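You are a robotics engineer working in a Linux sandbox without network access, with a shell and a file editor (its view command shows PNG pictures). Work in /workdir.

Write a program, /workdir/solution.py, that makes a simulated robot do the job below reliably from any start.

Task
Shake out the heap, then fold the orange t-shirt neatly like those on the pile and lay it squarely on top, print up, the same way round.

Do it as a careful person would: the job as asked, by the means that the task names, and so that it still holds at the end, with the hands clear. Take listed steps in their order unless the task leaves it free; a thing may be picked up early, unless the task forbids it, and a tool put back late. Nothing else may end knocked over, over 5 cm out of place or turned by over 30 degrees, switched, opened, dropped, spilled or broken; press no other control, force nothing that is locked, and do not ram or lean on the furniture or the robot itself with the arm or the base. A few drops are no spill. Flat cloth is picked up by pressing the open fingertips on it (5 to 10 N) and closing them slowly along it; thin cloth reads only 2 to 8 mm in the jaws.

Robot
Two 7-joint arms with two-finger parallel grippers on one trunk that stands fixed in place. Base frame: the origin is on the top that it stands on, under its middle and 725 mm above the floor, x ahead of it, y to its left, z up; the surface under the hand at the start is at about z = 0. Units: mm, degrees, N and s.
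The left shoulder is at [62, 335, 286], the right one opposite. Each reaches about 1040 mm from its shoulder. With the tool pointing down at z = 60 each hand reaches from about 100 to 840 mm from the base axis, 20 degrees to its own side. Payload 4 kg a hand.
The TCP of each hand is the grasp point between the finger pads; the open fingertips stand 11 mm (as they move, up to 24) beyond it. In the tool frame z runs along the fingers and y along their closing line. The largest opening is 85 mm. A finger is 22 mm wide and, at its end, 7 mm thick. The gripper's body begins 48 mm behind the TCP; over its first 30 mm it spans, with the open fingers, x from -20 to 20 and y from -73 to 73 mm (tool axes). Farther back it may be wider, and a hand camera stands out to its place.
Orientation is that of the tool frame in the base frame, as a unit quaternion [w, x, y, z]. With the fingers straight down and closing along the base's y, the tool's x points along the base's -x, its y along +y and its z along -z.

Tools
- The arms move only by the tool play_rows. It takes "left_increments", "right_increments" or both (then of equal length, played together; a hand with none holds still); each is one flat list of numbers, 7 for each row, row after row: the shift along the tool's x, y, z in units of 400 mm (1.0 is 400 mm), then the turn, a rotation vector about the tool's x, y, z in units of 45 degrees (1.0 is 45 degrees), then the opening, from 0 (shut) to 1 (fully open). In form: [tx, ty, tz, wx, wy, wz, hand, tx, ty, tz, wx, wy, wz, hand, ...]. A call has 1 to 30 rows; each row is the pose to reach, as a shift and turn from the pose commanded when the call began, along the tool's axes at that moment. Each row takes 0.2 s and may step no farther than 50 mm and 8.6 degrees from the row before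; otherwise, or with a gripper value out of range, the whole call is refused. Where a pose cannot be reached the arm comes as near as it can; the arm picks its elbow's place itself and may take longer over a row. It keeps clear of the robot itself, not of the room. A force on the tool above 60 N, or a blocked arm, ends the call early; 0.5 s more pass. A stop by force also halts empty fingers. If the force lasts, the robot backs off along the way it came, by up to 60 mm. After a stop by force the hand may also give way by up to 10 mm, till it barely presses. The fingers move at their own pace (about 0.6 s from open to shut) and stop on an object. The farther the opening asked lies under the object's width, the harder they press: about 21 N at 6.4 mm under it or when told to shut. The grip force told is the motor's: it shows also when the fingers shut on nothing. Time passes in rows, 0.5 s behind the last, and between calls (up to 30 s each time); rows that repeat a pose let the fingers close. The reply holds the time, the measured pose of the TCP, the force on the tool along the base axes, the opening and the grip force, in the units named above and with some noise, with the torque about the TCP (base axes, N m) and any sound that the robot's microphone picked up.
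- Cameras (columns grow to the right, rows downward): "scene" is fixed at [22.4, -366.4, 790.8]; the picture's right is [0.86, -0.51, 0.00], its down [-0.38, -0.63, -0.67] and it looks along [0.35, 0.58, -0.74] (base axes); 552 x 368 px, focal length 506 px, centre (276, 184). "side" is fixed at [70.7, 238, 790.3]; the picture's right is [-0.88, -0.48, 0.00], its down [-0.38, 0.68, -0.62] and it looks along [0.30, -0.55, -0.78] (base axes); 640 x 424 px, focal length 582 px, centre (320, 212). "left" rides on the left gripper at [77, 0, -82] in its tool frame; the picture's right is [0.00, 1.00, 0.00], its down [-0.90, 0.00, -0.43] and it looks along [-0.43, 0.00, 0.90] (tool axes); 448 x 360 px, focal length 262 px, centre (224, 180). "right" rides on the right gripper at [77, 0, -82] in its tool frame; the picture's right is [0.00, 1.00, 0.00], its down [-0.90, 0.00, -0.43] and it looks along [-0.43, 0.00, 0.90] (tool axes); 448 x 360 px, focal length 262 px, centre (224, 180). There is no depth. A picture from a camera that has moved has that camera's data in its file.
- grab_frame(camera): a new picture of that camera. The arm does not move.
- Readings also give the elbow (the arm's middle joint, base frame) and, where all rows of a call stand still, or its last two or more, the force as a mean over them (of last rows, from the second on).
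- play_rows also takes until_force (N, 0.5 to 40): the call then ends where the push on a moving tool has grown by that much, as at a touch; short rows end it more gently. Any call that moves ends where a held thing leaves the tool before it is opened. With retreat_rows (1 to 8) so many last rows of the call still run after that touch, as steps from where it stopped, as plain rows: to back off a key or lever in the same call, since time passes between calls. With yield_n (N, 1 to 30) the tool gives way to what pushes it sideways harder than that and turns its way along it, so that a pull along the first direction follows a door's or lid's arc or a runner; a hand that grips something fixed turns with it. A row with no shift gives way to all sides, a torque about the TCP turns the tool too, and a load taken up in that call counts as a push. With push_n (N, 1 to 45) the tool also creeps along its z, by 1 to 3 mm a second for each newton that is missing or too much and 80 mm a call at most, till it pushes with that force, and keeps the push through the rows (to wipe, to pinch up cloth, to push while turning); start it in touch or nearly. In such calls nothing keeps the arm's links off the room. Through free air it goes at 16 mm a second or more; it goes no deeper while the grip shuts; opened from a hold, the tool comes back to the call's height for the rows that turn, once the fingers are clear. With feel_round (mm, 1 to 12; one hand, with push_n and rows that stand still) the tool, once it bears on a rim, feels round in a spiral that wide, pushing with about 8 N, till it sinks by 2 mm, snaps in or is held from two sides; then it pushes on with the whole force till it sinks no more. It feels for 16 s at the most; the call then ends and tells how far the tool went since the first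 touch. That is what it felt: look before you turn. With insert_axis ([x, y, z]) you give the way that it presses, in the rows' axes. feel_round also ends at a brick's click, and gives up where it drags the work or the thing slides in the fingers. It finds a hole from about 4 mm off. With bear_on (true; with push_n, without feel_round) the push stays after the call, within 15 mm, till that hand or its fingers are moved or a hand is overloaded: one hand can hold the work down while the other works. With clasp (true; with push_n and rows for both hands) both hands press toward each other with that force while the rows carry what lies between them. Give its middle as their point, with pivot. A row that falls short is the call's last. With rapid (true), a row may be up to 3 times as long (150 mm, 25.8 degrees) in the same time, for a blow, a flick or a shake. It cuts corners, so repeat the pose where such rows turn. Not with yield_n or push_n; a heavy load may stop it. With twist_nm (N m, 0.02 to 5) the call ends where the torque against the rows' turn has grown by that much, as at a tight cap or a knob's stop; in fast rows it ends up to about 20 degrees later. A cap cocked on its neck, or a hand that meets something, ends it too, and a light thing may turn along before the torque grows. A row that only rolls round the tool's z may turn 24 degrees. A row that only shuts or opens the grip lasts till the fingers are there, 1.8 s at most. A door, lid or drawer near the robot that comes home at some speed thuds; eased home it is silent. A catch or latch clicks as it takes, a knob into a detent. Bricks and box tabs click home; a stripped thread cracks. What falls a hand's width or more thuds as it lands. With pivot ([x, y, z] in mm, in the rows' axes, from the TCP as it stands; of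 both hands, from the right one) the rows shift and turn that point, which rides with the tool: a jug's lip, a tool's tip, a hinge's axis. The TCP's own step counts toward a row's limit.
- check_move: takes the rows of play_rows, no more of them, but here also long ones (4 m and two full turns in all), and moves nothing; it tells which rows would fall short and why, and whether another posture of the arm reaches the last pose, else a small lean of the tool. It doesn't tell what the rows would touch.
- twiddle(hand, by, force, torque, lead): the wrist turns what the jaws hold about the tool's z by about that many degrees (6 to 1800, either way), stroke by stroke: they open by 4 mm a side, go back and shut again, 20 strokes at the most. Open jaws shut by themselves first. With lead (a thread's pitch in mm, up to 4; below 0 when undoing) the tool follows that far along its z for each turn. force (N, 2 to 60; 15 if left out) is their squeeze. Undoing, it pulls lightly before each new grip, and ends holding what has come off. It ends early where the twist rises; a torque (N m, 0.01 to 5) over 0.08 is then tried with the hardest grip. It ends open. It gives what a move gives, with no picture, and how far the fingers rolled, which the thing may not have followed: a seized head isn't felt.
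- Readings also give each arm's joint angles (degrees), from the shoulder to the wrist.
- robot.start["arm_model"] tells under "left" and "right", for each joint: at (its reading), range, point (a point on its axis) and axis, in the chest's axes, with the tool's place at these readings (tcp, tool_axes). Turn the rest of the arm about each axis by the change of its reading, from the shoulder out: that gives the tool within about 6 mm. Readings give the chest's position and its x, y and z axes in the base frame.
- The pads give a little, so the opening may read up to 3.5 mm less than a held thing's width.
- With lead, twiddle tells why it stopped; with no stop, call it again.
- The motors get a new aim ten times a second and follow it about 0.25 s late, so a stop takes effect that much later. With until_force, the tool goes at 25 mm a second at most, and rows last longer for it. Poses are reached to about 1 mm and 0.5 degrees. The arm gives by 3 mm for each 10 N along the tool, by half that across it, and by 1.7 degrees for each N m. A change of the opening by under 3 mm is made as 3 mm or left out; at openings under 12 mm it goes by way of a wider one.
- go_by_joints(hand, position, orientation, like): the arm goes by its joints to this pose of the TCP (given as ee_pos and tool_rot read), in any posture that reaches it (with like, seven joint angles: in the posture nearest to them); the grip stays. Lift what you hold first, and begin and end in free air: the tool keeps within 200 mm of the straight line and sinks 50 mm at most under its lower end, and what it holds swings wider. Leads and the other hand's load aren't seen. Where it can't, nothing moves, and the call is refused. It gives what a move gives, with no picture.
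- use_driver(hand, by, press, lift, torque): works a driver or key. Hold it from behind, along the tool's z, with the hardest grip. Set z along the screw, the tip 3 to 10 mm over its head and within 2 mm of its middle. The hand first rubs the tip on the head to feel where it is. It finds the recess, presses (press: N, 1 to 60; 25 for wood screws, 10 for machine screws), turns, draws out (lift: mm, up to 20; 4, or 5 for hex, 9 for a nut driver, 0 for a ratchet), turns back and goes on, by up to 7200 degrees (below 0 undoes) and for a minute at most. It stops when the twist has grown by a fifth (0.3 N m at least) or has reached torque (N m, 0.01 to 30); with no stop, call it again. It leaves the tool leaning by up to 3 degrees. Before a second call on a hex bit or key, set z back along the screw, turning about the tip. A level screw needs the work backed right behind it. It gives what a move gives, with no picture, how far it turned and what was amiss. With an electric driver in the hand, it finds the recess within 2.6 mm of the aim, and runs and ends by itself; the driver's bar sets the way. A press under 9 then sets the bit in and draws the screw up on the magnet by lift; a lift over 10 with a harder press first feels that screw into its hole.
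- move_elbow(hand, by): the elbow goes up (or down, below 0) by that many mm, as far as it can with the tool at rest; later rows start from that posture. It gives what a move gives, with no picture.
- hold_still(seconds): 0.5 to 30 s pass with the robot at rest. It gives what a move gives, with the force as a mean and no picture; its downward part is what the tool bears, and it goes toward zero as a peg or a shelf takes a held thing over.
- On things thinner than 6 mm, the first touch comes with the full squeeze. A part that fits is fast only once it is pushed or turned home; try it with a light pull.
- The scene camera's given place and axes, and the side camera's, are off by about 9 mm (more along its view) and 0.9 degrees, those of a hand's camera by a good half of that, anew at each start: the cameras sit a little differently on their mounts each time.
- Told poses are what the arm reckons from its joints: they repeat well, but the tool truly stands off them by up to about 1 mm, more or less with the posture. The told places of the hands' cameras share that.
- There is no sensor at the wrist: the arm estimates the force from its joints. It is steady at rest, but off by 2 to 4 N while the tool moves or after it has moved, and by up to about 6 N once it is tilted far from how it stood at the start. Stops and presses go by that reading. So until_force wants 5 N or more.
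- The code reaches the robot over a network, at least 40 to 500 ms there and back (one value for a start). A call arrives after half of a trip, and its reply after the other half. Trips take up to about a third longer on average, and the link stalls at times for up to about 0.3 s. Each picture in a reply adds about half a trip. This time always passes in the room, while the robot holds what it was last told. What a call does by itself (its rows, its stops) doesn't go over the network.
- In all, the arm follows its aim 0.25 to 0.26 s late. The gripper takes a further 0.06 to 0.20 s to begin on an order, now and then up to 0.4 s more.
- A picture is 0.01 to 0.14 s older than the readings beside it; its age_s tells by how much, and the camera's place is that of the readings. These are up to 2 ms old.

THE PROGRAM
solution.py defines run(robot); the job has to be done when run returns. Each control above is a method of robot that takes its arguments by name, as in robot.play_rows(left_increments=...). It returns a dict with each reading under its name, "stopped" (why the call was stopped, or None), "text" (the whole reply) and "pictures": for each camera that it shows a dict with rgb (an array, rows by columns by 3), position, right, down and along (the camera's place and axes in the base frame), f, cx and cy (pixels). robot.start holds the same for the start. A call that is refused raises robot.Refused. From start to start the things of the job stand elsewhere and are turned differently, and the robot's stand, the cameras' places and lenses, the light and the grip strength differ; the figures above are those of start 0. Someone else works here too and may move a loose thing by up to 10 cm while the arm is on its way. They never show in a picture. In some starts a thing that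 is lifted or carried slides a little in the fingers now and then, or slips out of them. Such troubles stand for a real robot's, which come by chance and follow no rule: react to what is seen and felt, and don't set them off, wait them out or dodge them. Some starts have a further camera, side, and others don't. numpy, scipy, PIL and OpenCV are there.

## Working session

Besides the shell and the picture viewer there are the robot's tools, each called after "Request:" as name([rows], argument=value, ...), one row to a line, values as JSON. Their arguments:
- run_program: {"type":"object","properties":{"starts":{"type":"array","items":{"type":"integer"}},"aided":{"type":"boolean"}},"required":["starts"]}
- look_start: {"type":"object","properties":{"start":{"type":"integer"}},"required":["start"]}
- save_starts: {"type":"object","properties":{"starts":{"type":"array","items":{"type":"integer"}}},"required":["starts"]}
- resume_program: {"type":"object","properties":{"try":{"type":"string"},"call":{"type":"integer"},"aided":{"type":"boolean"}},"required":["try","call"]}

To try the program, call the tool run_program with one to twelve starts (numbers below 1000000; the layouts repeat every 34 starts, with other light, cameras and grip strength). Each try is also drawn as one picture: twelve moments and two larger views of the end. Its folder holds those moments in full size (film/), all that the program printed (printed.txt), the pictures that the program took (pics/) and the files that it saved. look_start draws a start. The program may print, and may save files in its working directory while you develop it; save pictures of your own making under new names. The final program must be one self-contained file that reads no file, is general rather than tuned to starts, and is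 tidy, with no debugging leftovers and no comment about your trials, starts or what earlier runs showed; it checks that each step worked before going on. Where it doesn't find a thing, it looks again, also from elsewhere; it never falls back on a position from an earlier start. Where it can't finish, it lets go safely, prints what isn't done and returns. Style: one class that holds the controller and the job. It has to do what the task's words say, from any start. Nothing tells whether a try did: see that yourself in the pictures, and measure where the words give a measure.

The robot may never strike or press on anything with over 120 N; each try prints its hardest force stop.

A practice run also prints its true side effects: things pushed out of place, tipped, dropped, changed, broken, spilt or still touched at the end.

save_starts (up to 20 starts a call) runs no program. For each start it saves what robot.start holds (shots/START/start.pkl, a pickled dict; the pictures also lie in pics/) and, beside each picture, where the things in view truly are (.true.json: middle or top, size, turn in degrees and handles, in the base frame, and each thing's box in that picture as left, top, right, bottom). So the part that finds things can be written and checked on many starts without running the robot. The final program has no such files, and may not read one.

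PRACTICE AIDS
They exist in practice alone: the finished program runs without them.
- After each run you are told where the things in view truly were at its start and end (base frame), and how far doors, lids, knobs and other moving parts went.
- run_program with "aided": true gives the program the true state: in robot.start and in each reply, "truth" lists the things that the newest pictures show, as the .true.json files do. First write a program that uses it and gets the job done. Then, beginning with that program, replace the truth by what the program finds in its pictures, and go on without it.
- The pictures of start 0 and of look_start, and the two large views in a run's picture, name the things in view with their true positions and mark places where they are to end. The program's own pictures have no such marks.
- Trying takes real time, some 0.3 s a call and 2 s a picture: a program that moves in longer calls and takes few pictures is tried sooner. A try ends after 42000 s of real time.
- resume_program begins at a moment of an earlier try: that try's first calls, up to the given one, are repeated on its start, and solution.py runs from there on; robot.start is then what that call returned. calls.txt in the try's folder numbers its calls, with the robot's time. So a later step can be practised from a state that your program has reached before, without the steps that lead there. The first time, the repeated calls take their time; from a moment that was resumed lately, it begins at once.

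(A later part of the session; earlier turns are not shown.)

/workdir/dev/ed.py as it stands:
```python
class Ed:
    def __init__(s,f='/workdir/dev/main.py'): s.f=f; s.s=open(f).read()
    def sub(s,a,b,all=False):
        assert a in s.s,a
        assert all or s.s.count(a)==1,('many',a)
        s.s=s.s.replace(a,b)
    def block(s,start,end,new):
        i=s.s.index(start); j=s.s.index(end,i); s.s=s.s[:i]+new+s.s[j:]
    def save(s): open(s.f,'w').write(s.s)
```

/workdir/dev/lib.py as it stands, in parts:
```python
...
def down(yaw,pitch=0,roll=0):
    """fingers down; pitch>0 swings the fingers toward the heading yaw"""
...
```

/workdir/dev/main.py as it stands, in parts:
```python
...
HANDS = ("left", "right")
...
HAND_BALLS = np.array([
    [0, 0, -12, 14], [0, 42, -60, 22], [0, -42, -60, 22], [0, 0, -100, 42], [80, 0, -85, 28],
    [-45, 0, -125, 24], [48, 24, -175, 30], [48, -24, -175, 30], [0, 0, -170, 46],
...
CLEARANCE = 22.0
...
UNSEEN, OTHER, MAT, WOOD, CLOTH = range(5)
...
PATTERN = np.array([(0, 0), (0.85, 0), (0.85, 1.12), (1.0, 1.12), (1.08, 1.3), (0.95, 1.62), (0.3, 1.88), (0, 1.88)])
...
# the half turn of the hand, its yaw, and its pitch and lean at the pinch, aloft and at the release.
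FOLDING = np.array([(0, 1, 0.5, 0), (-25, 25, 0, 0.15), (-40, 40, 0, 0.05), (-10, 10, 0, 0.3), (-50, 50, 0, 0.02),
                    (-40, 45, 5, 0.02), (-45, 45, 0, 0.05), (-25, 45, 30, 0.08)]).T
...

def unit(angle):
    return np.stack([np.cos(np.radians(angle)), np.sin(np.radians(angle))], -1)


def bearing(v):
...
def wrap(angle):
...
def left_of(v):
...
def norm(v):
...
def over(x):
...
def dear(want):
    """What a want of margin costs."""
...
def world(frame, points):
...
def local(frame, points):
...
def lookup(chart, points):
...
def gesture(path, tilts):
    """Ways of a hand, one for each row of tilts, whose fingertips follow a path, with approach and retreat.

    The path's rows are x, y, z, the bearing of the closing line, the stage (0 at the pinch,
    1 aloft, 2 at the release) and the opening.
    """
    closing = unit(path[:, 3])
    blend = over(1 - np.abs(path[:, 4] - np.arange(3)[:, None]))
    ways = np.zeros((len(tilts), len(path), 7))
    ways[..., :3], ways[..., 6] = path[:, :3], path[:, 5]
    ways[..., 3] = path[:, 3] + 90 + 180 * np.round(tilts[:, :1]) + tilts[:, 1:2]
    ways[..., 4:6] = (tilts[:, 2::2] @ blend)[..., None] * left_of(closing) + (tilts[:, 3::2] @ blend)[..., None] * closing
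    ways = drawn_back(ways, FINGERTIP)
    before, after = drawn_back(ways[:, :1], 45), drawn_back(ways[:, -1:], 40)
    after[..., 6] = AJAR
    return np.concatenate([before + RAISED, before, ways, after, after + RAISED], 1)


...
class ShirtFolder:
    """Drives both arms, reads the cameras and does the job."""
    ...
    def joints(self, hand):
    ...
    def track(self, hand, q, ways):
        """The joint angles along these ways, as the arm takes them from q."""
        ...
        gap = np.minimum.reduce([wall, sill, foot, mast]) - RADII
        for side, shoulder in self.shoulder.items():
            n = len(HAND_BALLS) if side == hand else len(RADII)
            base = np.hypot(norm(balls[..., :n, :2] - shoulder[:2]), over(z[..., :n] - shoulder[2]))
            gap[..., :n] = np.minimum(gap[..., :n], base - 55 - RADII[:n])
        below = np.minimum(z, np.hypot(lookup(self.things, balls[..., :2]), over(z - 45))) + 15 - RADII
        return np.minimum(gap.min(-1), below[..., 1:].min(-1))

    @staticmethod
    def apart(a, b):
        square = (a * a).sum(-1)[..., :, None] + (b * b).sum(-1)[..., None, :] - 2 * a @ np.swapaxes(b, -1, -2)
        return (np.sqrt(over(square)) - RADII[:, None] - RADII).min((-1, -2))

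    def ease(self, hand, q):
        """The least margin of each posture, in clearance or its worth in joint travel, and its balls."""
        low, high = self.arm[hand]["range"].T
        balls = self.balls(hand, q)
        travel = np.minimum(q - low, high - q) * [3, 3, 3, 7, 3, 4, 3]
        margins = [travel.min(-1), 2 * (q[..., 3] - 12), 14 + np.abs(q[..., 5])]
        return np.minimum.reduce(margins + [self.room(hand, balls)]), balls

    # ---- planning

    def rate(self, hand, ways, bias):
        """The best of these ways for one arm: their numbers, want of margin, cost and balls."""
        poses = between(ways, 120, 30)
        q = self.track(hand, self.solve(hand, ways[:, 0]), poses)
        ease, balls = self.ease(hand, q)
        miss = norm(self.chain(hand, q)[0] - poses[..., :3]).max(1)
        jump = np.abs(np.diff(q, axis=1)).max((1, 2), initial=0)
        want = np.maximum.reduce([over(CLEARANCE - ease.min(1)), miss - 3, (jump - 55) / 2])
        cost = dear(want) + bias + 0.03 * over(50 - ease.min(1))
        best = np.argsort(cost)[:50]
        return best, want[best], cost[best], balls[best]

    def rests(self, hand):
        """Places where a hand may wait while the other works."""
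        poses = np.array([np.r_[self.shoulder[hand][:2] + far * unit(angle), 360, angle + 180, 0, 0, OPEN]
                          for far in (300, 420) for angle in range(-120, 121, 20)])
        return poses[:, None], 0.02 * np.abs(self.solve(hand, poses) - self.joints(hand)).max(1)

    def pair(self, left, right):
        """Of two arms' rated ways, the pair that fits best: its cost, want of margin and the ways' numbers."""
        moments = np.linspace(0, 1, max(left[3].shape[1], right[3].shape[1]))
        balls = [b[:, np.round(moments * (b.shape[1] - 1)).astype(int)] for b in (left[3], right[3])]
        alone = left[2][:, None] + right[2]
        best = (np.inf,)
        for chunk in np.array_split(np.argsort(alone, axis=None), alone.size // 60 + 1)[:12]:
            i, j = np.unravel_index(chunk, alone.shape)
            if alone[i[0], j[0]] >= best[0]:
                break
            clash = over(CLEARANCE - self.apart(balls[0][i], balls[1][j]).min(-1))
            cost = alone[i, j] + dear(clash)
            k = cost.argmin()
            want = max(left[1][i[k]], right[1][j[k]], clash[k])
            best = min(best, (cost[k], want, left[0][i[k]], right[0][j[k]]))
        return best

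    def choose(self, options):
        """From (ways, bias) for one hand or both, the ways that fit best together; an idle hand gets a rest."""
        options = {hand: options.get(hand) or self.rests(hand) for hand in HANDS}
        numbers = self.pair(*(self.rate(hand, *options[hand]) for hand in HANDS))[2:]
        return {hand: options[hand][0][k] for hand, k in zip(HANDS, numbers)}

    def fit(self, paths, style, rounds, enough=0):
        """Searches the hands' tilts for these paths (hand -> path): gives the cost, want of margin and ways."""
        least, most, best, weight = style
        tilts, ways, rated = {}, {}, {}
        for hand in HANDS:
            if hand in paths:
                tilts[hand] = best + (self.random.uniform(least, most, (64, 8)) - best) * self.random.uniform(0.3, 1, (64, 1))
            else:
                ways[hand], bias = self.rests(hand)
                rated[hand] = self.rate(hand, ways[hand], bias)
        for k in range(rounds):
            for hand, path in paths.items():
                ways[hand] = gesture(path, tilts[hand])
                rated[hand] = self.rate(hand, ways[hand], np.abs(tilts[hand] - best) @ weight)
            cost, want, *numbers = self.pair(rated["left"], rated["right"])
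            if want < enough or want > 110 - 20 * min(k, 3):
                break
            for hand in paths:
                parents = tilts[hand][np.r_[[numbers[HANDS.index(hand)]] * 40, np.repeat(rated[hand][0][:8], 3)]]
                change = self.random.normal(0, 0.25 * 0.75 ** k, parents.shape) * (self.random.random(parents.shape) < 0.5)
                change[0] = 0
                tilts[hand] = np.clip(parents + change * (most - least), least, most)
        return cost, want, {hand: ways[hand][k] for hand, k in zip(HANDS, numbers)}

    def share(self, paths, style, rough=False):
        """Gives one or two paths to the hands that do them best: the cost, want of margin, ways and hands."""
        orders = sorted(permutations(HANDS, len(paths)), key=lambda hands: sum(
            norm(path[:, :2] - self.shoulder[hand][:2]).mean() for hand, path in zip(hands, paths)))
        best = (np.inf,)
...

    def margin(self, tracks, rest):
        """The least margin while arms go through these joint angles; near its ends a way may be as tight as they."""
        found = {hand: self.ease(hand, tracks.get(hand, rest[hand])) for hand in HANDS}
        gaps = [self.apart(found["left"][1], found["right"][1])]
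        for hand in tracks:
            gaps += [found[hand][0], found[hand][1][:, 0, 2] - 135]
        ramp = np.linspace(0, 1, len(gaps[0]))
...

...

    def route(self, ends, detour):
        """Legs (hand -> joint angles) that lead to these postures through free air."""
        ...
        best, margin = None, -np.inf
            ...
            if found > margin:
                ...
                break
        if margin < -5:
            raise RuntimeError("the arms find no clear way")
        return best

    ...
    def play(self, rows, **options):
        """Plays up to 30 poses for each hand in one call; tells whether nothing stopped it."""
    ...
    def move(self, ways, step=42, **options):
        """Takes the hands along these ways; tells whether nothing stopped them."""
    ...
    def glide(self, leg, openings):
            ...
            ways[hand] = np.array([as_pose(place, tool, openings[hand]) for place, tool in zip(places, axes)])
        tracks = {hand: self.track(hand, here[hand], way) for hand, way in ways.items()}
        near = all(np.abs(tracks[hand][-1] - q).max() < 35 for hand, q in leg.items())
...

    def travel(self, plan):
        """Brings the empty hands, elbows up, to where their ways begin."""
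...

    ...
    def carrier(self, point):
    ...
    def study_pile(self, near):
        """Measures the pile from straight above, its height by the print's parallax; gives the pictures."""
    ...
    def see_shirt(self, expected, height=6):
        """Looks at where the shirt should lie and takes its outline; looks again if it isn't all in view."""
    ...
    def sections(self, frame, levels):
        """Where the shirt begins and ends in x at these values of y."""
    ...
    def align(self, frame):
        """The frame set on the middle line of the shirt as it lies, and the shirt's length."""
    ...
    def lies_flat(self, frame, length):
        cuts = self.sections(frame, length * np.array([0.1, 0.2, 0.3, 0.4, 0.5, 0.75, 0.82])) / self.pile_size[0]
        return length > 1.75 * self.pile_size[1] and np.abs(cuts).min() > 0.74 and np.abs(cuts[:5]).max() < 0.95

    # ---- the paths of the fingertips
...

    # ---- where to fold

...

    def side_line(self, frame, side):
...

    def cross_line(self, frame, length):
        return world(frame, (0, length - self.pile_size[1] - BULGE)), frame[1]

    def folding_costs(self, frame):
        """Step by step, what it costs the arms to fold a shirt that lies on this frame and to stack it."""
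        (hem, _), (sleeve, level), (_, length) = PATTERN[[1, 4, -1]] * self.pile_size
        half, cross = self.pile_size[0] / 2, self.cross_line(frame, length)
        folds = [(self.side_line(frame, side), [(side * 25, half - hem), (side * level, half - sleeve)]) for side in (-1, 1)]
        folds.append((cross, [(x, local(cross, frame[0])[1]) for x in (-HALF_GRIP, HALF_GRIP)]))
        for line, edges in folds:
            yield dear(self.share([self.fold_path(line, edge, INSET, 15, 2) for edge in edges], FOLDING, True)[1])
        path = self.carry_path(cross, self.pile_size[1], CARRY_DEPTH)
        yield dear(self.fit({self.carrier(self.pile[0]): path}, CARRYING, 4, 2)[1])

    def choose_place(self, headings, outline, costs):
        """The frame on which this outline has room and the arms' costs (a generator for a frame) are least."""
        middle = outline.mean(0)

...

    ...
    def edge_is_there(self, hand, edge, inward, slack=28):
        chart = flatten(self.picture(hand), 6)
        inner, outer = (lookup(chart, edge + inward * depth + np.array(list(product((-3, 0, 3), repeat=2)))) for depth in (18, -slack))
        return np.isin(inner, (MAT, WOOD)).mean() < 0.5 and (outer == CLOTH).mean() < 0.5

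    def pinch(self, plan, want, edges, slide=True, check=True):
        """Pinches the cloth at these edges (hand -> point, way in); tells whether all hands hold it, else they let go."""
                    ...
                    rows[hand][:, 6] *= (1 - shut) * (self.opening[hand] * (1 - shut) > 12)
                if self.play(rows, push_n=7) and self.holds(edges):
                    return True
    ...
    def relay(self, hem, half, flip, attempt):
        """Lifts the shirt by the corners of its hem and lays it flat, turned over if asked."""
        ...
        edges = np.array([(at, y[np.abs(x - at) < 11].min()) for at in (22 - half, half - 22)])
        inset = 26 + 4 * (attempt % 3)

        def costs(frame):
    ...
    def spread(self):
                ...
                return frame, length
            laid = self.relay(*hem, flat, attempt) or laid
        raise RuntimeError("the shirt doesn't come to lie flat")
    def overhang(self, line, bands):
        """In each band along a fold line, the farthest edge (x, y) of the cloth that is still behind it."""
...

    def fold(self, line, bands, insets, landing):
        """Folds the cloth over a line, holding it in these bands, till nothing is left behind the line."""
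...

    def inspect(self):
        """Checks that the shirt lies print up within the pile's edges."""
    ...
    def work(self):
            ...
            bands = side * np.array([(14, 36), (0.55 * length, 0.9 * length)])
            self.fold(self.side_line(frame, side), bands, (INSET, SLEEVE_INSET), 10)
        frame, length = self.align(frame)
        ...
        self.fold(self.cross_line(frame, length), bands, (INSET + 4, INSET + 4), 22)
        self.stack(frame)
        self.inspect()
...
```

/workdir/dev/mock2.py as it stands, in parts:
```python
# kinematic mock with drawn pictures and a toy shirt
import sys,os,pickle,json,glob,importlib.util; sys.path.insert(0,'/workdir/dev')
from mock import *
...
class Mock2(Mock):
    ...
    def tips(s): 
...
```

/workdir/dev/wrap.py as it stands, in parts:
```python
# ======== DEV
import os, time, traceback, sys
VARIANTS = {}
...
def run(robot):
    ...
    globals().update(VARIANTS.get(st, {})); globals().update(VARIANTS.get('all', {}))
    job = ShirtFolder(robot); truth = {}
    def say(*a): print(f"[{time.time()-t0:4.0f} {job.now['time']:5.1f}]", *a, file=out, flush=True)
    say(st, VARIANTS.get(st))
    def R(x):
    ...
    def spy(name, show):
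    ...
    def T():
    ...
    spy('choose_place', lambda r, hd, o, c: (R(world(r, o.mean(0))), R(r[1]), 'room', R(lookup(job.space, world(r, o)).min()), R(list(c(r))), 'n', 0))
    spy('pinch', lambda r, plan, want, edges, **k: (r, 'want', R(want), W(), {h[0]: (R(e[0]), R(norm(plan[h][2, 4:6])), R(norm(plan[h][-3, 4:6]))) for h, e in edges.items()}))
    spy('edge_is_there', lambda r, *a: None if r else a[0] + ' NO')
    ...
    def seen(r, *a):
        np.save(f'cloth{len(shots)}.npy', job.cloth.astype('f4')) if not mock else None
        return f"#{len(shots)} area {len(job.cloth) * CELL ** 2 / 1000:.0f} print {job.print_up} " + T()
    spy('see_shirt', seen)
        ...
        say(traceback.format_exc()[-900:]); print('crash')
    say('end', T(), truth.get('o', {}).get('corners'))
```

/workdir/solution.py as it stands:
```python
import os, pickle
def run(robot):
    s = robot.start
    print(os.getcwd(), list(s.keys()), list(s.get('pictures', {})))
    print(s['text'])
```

View /tmp/t.jpg

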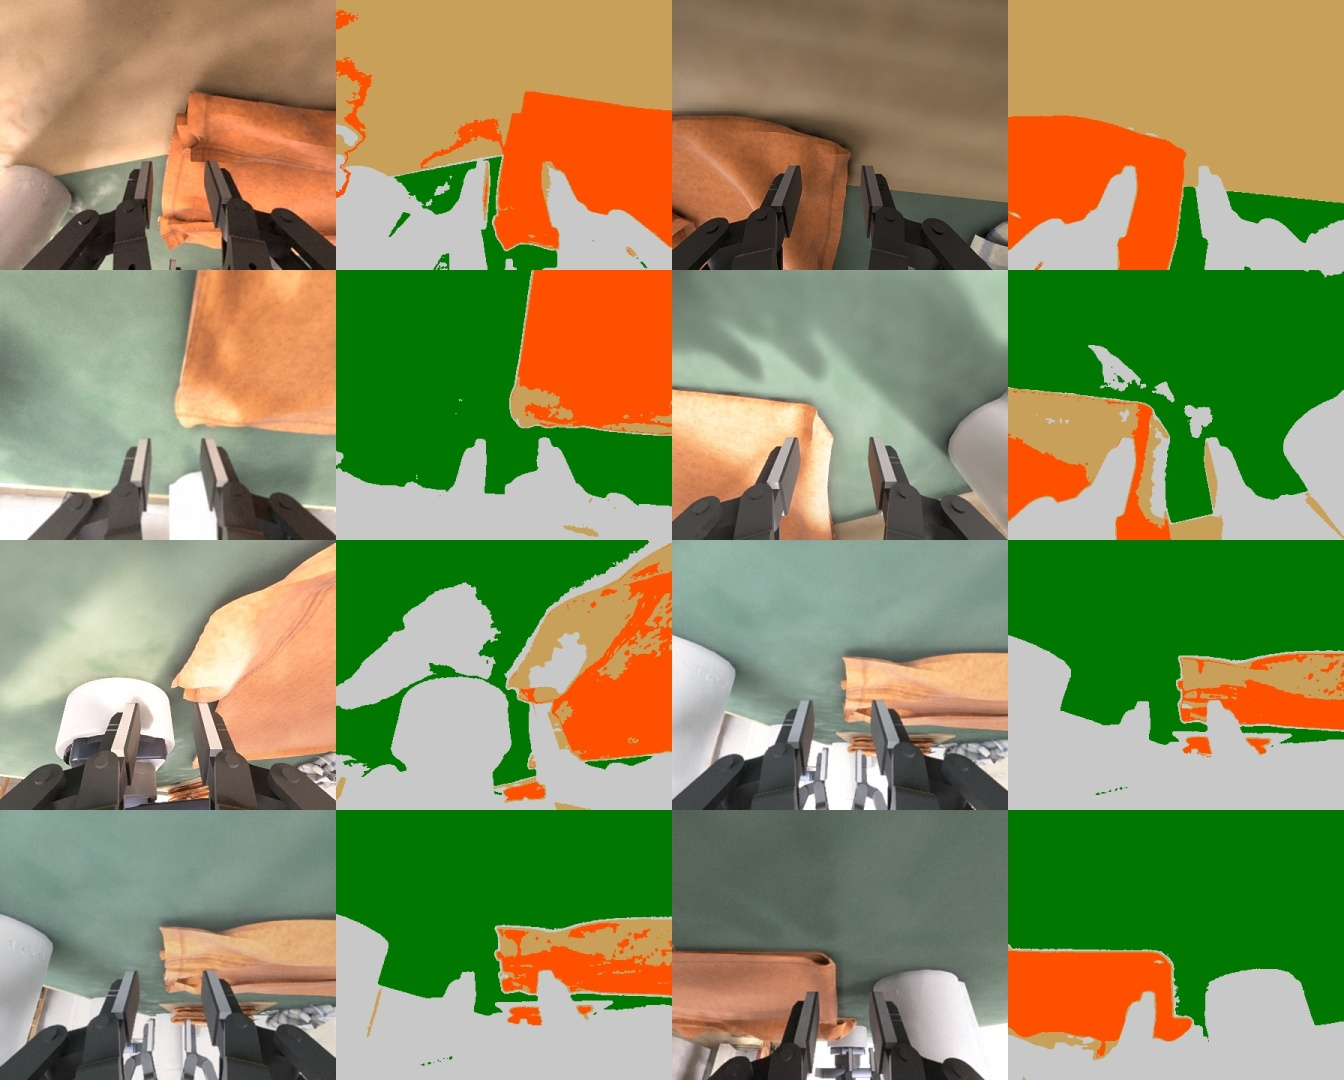

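```bash
cd /workdir; cp dev/main.py dev/main_009.py; python3 - <<'EOF'
import sys; sys.path.insert(0,'/workdir/dev')
from ed import Ed
e=Ed('/workdir/dev/main.py')
e.sub("[0, 42, -60, 22], [0, -42, -60, 22]","[0, 46, -58, 24], [0, -46, -58, 24]")
e.block("FOLDING = np.array","def unit(",'''FOLDING = np.array([(0, 1, 0.5, 0), (-25, 25, 0, 0.15), (-35, 35, 0, 0.06), (-3, 2, 0, 0.5), (-50, 50, 0, 0.02),
                    (-40, 45, 5, 0.02), (-45, 45, 0, 0.05), (-25, 45, 30, 0.08)]).T
HANGING = np.array([(0, 1, 0.5, 0), (-25, 25, 0, 0.15), (-35, 35, 0, 0.06), (-3, 2, 0, 0.5), (-60, 60, 0, 0.03),
                    (-65, 65, 0, 0.02), (-45, 45, 0, 0.04), (-45, 45, 20, 0.04)]).T
CARRYING = np.array([(0, 1, 0.5, 0), (-20, 20, 0, 0.15), (-30, 30, 0, 0.1), (-3, 2, 0, 0.5), (-80, 80, 0, 0.015),
                     (-60, 70, 15, 0.015), (-55, 55, 0, 0.05), (10, 60, 45, 0.1)]).T

CUFF_INSET, CUFF_SPAN = 24, 420
HEM_DRAG, HEM_DROP, HEM_SHAKE, FLIP = 70, 0, False, True
INSET, SLEEVE_INSET, FOLD_LIFT, OVERSHOOT, EDGE_TIP, PRESS = 28, 28, 0.7, 8, 3, 7
HALF_INSET, HALF_TIP, HALF_SKEW = 32, 9, 0
CARRY_INSET, CARRY_TIP, CARRY_SKEW, CARRY_DRAG, CARRY_LANDING = 38, 17, 0, 12, 20


''')
e.sub('''    1 aloft, 2 at the release) and the opening.
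''','''    1 aloft, 2 at the release), the opening and by how much the outer finger is tipped down.
''')
e.sub('''    ways[..., 4:6] = (tilts[:, 2::2] @ blend)[..., None] * left_of(closing) + (tilts[:, 3::2] @ blend)[..., None] * closing
''','''    pitch, lean = tilts[:, 2::2] @ blend, tilts[:, 3::2] @ blend - path[:, 6]
    ways[..., 4:6] = pitch[..., None] * left_of(closing) + lean[..., None] * closing
''')
e.block("    def margin(self, tracks, rest):","    def route(self",'''    def margin(self, tracks):
        """The least margin while the arms go through these joint angles; near its ends a way may be as tight as they."""
        found = {hand: self.ease(hand, track) for hand, track in tracks.items()}
        done = {hand: np.r_[0, np.cumsum(norm(np.diff(track, axis=0)))] for hand, track in tracks.items()}
        gaps = [(self.apart(found["left"][1], found["right"][1]), done["left"] + done["right"])]
        for hand in HANDS:
            gaps += [(found[hand][0], done[hand]), (found[hand][1][:, 0, 2] - 135, done[hand])]
        return min(np.min(gap + np.maximum(over(CLEARANCE - gap[0]) * over(1 - gone / 90),
                                           over(CLEARANCE - gap[-1]) * over(1 - (gone[-1] - gone) / 90))) for gap, gone in gaps)

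    def route_margin(self, route):
        tracks = {hand: self.joints(hand)[None] for hand in HANDS}
        for leg in route:
            tracks = {hand: np.r_[track, np.linspace(track[-1], leg.get(hand, track[-1]), 20)] for hand, track in tracks.items()}
        return self.margin(tracks)

''')
e.block("        tracks = {hand: self.track(hand, here[hand], way) for hand, way in ways.items()}","    def travel(",'''        tracks = {hand: self.track(hand, q, ways[hand]) if hand in leg else np.tile(q, (count + 1, 1)) for hand, q in here.items()}
        near = all(np.abs(tracks[hand][-1] - q).max() < 35 for hand, q in leg.items())
        if near and self.margin(tracks) > min(self.route_margin([leg]) - 3, 10):
            return self.move({hand: way[1:] for hand, way in ways.items()}, step=46)
        order = max(permutations(leg), key=lambda hands: self.route_margin([{hand: leg[hand]} for hand in hands]))
        clear = len(leg) == 1 or self.route_margin([{hand: leg[hand]} for hand in order]) > 10
        return clear and all(self.swing(hand, leg[hand]) for hand in order)

''')
e.sub("        if margin < -5:\n","        if margin < 0:\n")
e.sub('''        return length > 1.75 * self.pile_size[1] and np.abs(cuts).min() > 0.74 and np.abs(cuts[:5]).max() < 0.95
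''','''        collar = np.ptp(self.sections(frame, [length - 15])) / self.pile_size[0]
        return length > 1.77 * self.pile_size[1] and collar < 1 and np.abs(cuts).min() > 0.74 and np.abs(cuts[:5]).max() < 0.95

    def corners(self, frame):
        """Where to pinch the left and the right corner of the cloth's end that is farthest behind this frame."""
        x, y = local(frame, self.cloth).T
        near = y < y.min() + 75
        places = np.percentile(x[near], (2, 98)) + [8, -8]
        return np.array([(at, y[np.abs(x - at) < 6].min()) for at in places])
''')
e.block("    @staticmethod\n    def laid_out(","    # ---- where to fold",'''    @staticmethod
    def laid_out(frame, rows):
        """Rows of a path, given in a frame, in the base frame; what they leave out at the end is zero."""
        rows = np.array([np.r_[row, np.zeros(7 - len(row))] for row in rows])
        rows[:, :2], rows[:, 3] = world(frame, rows[:, :2]), rows[:, 3] + frame[1]
        return rows

    @staticmethod
    def edge_grip(edge, inset, tip, skew=0):
        """The first row of a path that pinches an edge from behind, with the outer finger just off the cloth."""
        x, y = edge + (inset / 2 - 8) * unit(90 + skew)
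        return x, y, 9 + (inset / 2 + 12) * np.sin(np.radians(tip)), skew, 0, inset + 10, tip

    @staticmethod
    def joined(pick, lay):
        """One path of two, with the least turn between them."""
        lay[:, 3] = pick[-1, 3] + wrap(lay[:, 3] - pick[-1, 3])
        return np.r_[pick, lay]

    def shake_paths(self, tips, inset, frame):
        """Two tips of the cloth (left, right) are lifted and drawn apart; the hem comes down on the frame's origin."""
        heap = (tips.mean(0), bearing(tips[0] - tips[1]) + 90)
        near, far = min(norm(tips[0] - tips[1]) / 2 - inset, CUFF_SPAN / 2), CUFF_SPAN / 2
        paths = []
        for side in (1, -1):
            x = side * (norm(tips[0] - tips[1]) / 2 - inset)
            pick = self.laid_out(heap, [(x, 0, 9, 0, 0, 44), (x, 0, 120, 0, 0.4)])
            paths.append(self.joined(pick, self.laid_out(frame, [
                (side * near, 70, 400, 0, 1), (side * far, 70, 400, 0, 1), (side * far, -20, 280, 0, 1),
                (side * far, 110, 155, 0, 1.5), (side * far, 265, 10, 0, 2)])))
        return paths

    def relay_paths(self, hem, edges, inset, frame, flip):
        """The hem is lifted at two edges (x, y); the shirt is laid on the frame, its collar first."""
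        length = PATTERN[-1, 1] * self.pile_size[1]
        top, turn = length + HEM_DRAG, 180 * flip
        paths = []
        for edge, side in zip(edges, (1, -1) if flip else (-1, 1)):
            x = side * norm(edges[0] - edges[1]) / 2
            pick = self.laid_out(hem, [self.edge_grip(edge, inset, EDGE_TIP), (edge[0], edge[1] + 50, 130, 0, 0.4)])
            paths.append(self.joined(pick, self.laid_out(frame, [
                (x, top - 25, length + 10, turn, 1), (x, top - 5 - HEM_DROP / 2, length - 25 - HEM_DROP, turn, 1),
                (x, (top + 20) / 2, length / 2 - 10, turn, 1.4), (x, inset, 7, turn, 2)])))
        return paths

    def fold_path(self, start, end, inset, tip, landing, steps, skew=0):
        """An edge of the cloth is carried in an arc from one place to another."""
        line = ((start + end) / 2, bearing(end - start))
        reach, u = norm(end - start) / 2 - inset, np.linspace(0, 1, steps + 1)[1:]
        along = reach * (u - 0.5 - np.cos(np.pi * u) / 2) + OVERSHOOT * u
        height = 6 + (landing - 6) * u + FOLD_LIFT * reach * over(np.sin(np.pi * u)) ** 0.8
        grip = self.edge_grip(local(line, start), inset, tip, skew)
        x = -inset * np.sin(np.radians(skew))
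        return self.laid_out(line, [grip] + [(x, y, z, skew * (1 - 2 * t), 2 * t) for y, z, t in zip(along, height, u)])

    def carry_paths(self, fold, corners, length, inset):
        """The corners behind a fold are lifted; the shirt is laid on the pile the other side up, its fold first."""
        goal = (world(self.pile, (0, -length / 2)), fold[1] + wrap(self.pile[1] - fold[1]))
        pivot = self.shoulder[self.carrier(self.pile[0])][:2]
        a, b = fold[0] - pivot, goal[0] - pivot
        frames = [(pivot + (norm(a) + t * (norm(b) - norm(a))) * unit(bearing(a) + t * wrap(bearing(b) - bearing(a))),
                   fold[1] + t * (goal[1] - fold[1])) for t in (0.25, 0.5, 0.75)]
        hang, paths = -corners[:, 1].mean() - inset, []
        for corner, side in zip(corners, (-1, 1)):
            skew, high = side * CARRY_SKEW, hang + 50
            x = corner[0] - inset * np.sin(np.radians(skew))
            pick = self.laid_out(fold, [self.edge_grip(corner, inset, CARRY_TIP, skew), (x, -0.72 * hang, 0.5 * hang, 0.7 * skew, 0.25),
                                        (x, -0.1 * hang, high + self.pile_top, 0, 0.6)])
            swing = [self.laid_out(frame, [(x, 0, high + self.pile_top, 0, 0.7 + 0.1 * k)]) for k, frame in enumerate(frames)]
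            lay = self.laid_out(goal, [
                (x, -CARRY_DRAG, high - 15, 0, 1), (x, -CARRY_DRAG, hang + 5, 0, 1), (x, 0.42 * hang, 0.68 * hang, -0.5 * skew, 1.4),
                (x, 0.8 * hang, 0.33 * hang, -skew, 1.85), (x, hang + OVERSHOOT, CARRY_LANDING, -skew, 2)])
            lay[:, 2] += self.pile_top
            paths.append(np.concatenate([pick, *swing, lay]))
        return paths

''')
e.block("    def cross_line(self","    def choose_place(",'''    def folding_costs(self, frame):
        """Step by step, what it costs the arms to fold a shirt that lies on this frame and to stack it."""
        (hem, _), (sleeve, level), (_, length) = PATTERN[[1, 4, -1]] * self.pile_size
        width, shoulder = self.pile_size[0], 0.94 * length
        grips = np.array([(-1, 0), (1, 0)]) * (width / 2 - 11)
        fold = (world(frame, (0, length - self.pile_size[1])), frame[1] + 180)
        corners = grips + [0, length - self.pile_size[1] - shoulder]
        yield dear(self.share(self.carry_paths(fold, corners, self.pile_size[1], CARRY_INSET), CARRYING, True)[1])
        folds = [[((side * x, y), (side * (width - x), y)) for x, y in ((hem, 25), (sleeve, level))] for side in (-1, 1)]
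        for moves in folds + [zip(grips, grips + [0, shoulder])]:
            yield dear(self.share([self.fold_path(*world(frame, move), INSET, 5, 15, 2) for move in moves], FOLDING, True)[1])

''')
e.block("        inner, outer = (lookup(chart","    def pinch(",'''        inner, outer = (edge + inward * depth + np.array(list(product((-3, 0, 3), repeat=2))) for depth in (18, -slack))
        bare = (lookup(chart, inner) == MAT) | (lookup(chart, inner) == WOOD) & ~lookup(self.mat, inner)
        covered = np.isin(lookup(chart, outer), (CLOTH, WOOD)) & lookup(self.mat, outer)
        return bare.mean() < 0.5 and covered.mean() < 0.5

''')
e.sub("self.play(rows, push_n=7)","self.play(rows, push_n=PRESS)")
e.sub("        inset = 26 + 4 * (attempt % 3)\n","        inset = INSET + 2 + 4 * (attempt % 3)\n")
e.sub("laid = self.relay(*hem, flat, attempt) or laid","laid = self.relay(*hem, self.print_up if laid else FLIP, attempt) or laid")
e.block("    def fold(self, line, bands","    def inspect(",'''    def turn_over(self, moves, tip, landing, attempt, skews=(0, 0)):
        """Carries edges (start, end, inset) of the cloth over, and looks at the result."""
        paths = [self.fold_path(start, end, inset + 4 * attempt, tip, landing, 6, skew) for (start, end, inset), skew in zip(moves, skews)]
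        _, want, plan, hands = self.share(paths, FOLDING)
        edges = {hand: (move[0], unit(path[0, 3])) for hand, move, path in zip(hands, moves, paths)}
        if self.pinch(plan, want, edges, check=attempt < 2):
            self.lay({hand: plan[hand][3:-2] for hand in hands})
        self.see_shirt(self.cloth, landing)

    def fold_side(self, line, bands):
        """Folds the cloth over a line, holding it in these bands, till nothing is left behind the line."""
        for attempt in range(4):
            edges = self.overhang(line, bands)
            if not edges:
                return
            moves = [(*world(line, [(x, y), (x, -y)]), (INSET, SLEEVE_INSET)[k]) for k, (x, y) in edges.items()]
            self.turn_over(moves, EDGE_TIP, 10, attempt)
        if self.overhang(line, bands):
            raise RuntimeError("a fold doesn't stay")

    def fold_up(self, frame):
        """Lays the corners of the hem on those of the shoulders."""
        back = (frame[0], frame[1] + 180)
        for attempt in range(4):
            if np.ptp(local(frame, self.cloth)[:, 1]) < 1.3 * self.pile_size[1]:
                return
            moves = zip(world(frame, self.corners(frame)), world(back, self.corners(back))[::-1], (HALF_INSET, HALF_INSET))
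            self.turn_over(list(moves), HALF_TIP, 20, attempt, (-HALF_SKEW, HALF_SKEW))
        raise RuntimeError("the last fold doesn't stay")

    def stack(self, frame):
        """Lays the folded shirt on the pile."""
        for attempt in range(3):
            self.study_pile(self.pile[0])
            back = (frame[0], frame[1] + 180)
            x, y = local(back, self.cloth).T
            fold = (world(back, (np.percentile(x, (3, 97)).mean(), np.percentile(y, 99))), back[1])
            corners = self.corners(fold)
            paths = self.carry_paths(fold, corners, np.percentile(y, 99) - y.min(), CARRY_INSET + 4 * attempt)
            _, want, plan, hands = self.share(paths, CARRYING)
            edges = {hand: (world(fold, corner), unit(path[0, 3])) for hand, corner, path in zip(hands, corners, paths)}
            if self.pinch(plan, want, edges, check=attempt < 2):
                if not self.lay({hand: plan[hand][3:-2] for hand in hands}):
                    raise RuntimeError("the folded shirt slipped out of the fingers")
                return
            self.see_shirt(self.cloth, 18)
        raise RuntimeError("the folded shirt can't be picked up")

''')
e.block("            self.fold(self.side_line(frame, side)","        self.stack(frame)",'''            self.fold_side(self.side_line(frame, side), bands)
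        frame, length = self.align(frame)
        self.fold_up(frame)
''')
e.save()
e=Ed('/workdir/dev/wrap.py')
e.sub("    job = ShirtFolder(robot); truth = {}\n","""    job = ShirtFolder(robot); truth = {}; calls = []
    class Spy:
        Refused = robot.Refused
        def __getattr__(self, name):
            def call(**k):
                r = getattr(robot, name)(**k); calls.append((name, k, {a: b for a, b in r.items() if a not in ('pictures', 'arm_model')})); return r
            return call
    if not mock: job.robot = Spy()
""")
e.sub("    spy('pinch', lambda r, plan, want, edges, **k: (r, 'want', R(want), W(), {h[0]: (R(e[0]), R(norm(plan[h][2, 4:6])), R(norm(plan[h][-3, 4:6]))) for h, e in edges.items()}))",
"""    def tilt(p, e): return f'l{p[4:6] @ e:.0f}p{abs(p[4:6] @ left_of(e)):.0f}'
    def shut():
        c = [c for c in calls[-2:] if 'push_n' in c[1]]
        return [(c[0][2][h + '_grip_width'], round(c[0][2][h + '_ee_pos'][2])) for h in HANDS] if c else None
    spy('pinch', lambda r, plan, want, edges, **k: (r, 'want', R(want), shut(), {h[0]: (R(e[0]), tilt(plan[h][2], e[1]), R(norm(plan[h][-3, 4:6]))) for h, e in edges.items()}, len(calls)))
    spy('corners', lambda r, f: R(r))""")
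e.sub("""        return f"#{len(shots)} area""","""        if not mock: pickle.dump({k: v for k, v in vars(job).items() if k in STATE}, open(f'state{len(calls)}.pkl', 'wb'))
        return f"#{len(shots)} c{len(calls)} area""")
e.sub("import os, time, traceback, sys","import os, time, traceback, sys, pickle\nSTATE = 'opening wall space mat sill things pile pile_size pile_top pile_print cloth print_up'.split()")
e.sub("    say('end', T()","    if not mock: pickle.dump(calls, open('calls.pkl', 'wb'))\n    say('end', T()")
e.save()
EOF
cat > dev/variants.py <<'EOF'
def extra(job, say, spy, truth, R, T):
    if hasattr(type(job.robot), 'mock'):
        from why import why
        p = job.pinch
        def pinch(plan, want, *a, **k):
            if want > 6: say('why', why(job, plan))
            return p(plan, want, *a, **k)
        job.pinch = pinch
EOF
cat dev/mock2.py
```

```text
# kinematic mock with drawn pictures and a toy shirt
import sys,os,pickle,json,glob,importlib.util; sys.path.insert(0,'/workdir/dev')
from mock import *
from main import GRID,CELL,world,local,PATTERN,unit as U,bearing,norm
def load(path):
    sp=importlib.util.spec_from_file_location('sol',path); m=importlib.util.module_from_spec(sp); sp.loader.exec_module(m); return m
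PILES={21:((-20,-600),0),23:((-60,-500),0)}
if os.path.exists('/workdir/dev/piles.json'): PILES.update({int(k):v for k,v in json.load(open('/workdir/dev/piles.json')).items()})
class Mock2(Mock):
    mock=0
    def __init__(s,st):
        super().__init__(st); s.a,s.n,s.tt,s.wd,s.re=table(st); T=s.start['truth']
        p=[x for x in T if x['name'].startswith('folded') and x['centre'][2]>28]
        s.pile=(np.array(p[0]['centre'][:2]),p[0]['yaw']+90) if p else (np.array(PILES[st%34][0],float),PILES[st%34][1])
        h=[x for x in T if x['name'].startswith('orange')][0]; c=np.array(h['centre'][:2]); ax=bearing(np.array(h['own_corners'][2][:2])-c)
        s.shirt=[world((c,ax),[(0,132),(30,110),(85,30),(80,-50),(25,-95),(5,-120),(-20,-90),(-85,-40),(-80,40),(-25,105)])]; s.book=None; s.stage=0; s.held={}; s.z=8
    def tips(s): 
        out={}
        for h in HANDS: p,R,_,_=s.arm[h].fk(s.q[h]); out[h]=p+24*R[:,2]
        return out
    def play_rows(s,**k):
        before=s.tips(); w0=dict(s.w); r=super().play_rows(**k); now=s.tips()
        if len(s.held)==2 and now['left'][2]>300: s.high=(now['left']+now['right'])[:2]/2
        for h in HANDS:
            if w0[h]>1 and s.w[h]<1: s.held[h]=now[h][:2]
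        if s.held and all(s.w[h]>1 for h in s.held):
            rel={h:before[h][:2] for h in s.held}; s.stage+=1; box=lambda x0,x1,y0,y1:[(x0,y0),(x1,y0),(x1,y1),(x0,y1)]
            if s.stage<=2:
                hd=bearing(rel['left']-rel['right'])+90; mid=(rel['left']+rel['right'])/2
                if (U(hd)@(s.high-mid)>0)!=(s.stage==2): hd+=180
                if s.stage==1: s.f=(mid-U(hd)*345,hd); s.shirt=[world(s.f,box(-160,160,80,350)),world(s.f,[(-230,345),(230,345),(160,290),(-160,290)])]; s.book=world(s.f,box(-55,55,300,345))
                else: s.f=(mid-U(hd)*26,hd); H=PATTERN*[189,229]; s.shirt=[world(s.f,np.r_[H,H[::-1]*[-1,1]])]; s.book=None
            elif s.stage<=4:
                P=local(s.f,s.shirt[0]); side=np.sign(local(s.f,next(iter(s.held.values())))[0]); P[:,0]=side*np.minimum(side*P[:,0],95); s.shirt=[world(s.f,P)]
            elif s.stage==5: P=local(s.f,s.shirt[0]); P[:,1]=np.maximum(P[:,1],200); s.shirt=[world(s.f,P)]; s.z=18
            else: s.shirt=[]
            s.held={}
        return r
    def grab_frame(s,camera):
        p,R,_,_=s.arm[camera].fk(s.q[camera]); pic=dict(position=p+R@[77,0,-82],right=R@[0,1,0],down=R@[-.903,0,-.43],along=R@[-.43,0,.903],f=262,cx=224,cy=180)
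        im=np.full((360,448,3),(215,212,210),np.uint8)
        def poly(P,z,col):
            P=np.concatenate([np.linspace(a,b,12) for a,b in zip(P,np.roll(P,-1,0))]); d=np.c_[P,np.full(len(P),z)]-pic['position']; w=np.maximum(d@pic['along'],15)
            cv2.fillPoly(im,[np.round(np.c_[d@pic['right']/w*262+223.5,d@pic['down']/w*262+179.5]*8).astype(np.int32)],col,shift=3)
        TB=lambda d0,d1,v0,v1:np.array([s.n*(s.wd-d)+s.tt*(s.re+v) for d,v in ((d0,v0),(d0,v1),(d1,v1),(d1,v0))]); box=lambda x0,x1,y0,y1:[(x0,y0),(x1,y0),(x1,y1),(x0,y1)]
        poly(TB(0,800,0,1600),0,(190,155,105)); poly(TB(200,790,10,1590),0,(95,125,100)); poly(TB(200,370,70,305),10,(190,190,200))
        for c,r in (((60,330),55),((60,-330),55),((-15,0),60)): poly(np.array(c)+r*U(np.arange(0,360,30)),0,(220,220,220))
        poly(world(s.pile,box(-110,110,-130,140)),6,(190,155,105))
        for P in s.shirt: poly(P,s.z,(215,120,55))
        if s.book is not None: poly(s.book,s.z,(240,240,240))
        poly(world(s.pile,box(-95,95,-115,115)),48,(215,120,55)); poly(world(s.pile,box(-55,55,-58,8)),48,(240,240,240))
        F=np.array([(0,300),(85,240),(105,215),(135,215),(135,270),(90,330),(90,360),(0,360)]); cv2.fillPoly(im,[F],(50,50,50)); cv2.fillPoly(im,[F*[-1,1]+[448,0]],(50,50,50))
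        pic['rgb']=im; r=s.reply(); r['pictures']={camera:pic}; return r
if __name__=='__main__':
    os.makedirs('/tmp/m',exist_ok=True); os.chdir('/tmp/m')
    for st in map(int,sys.argv[1:]): load('/workdir/solution.py').run(Mock2(st))
```

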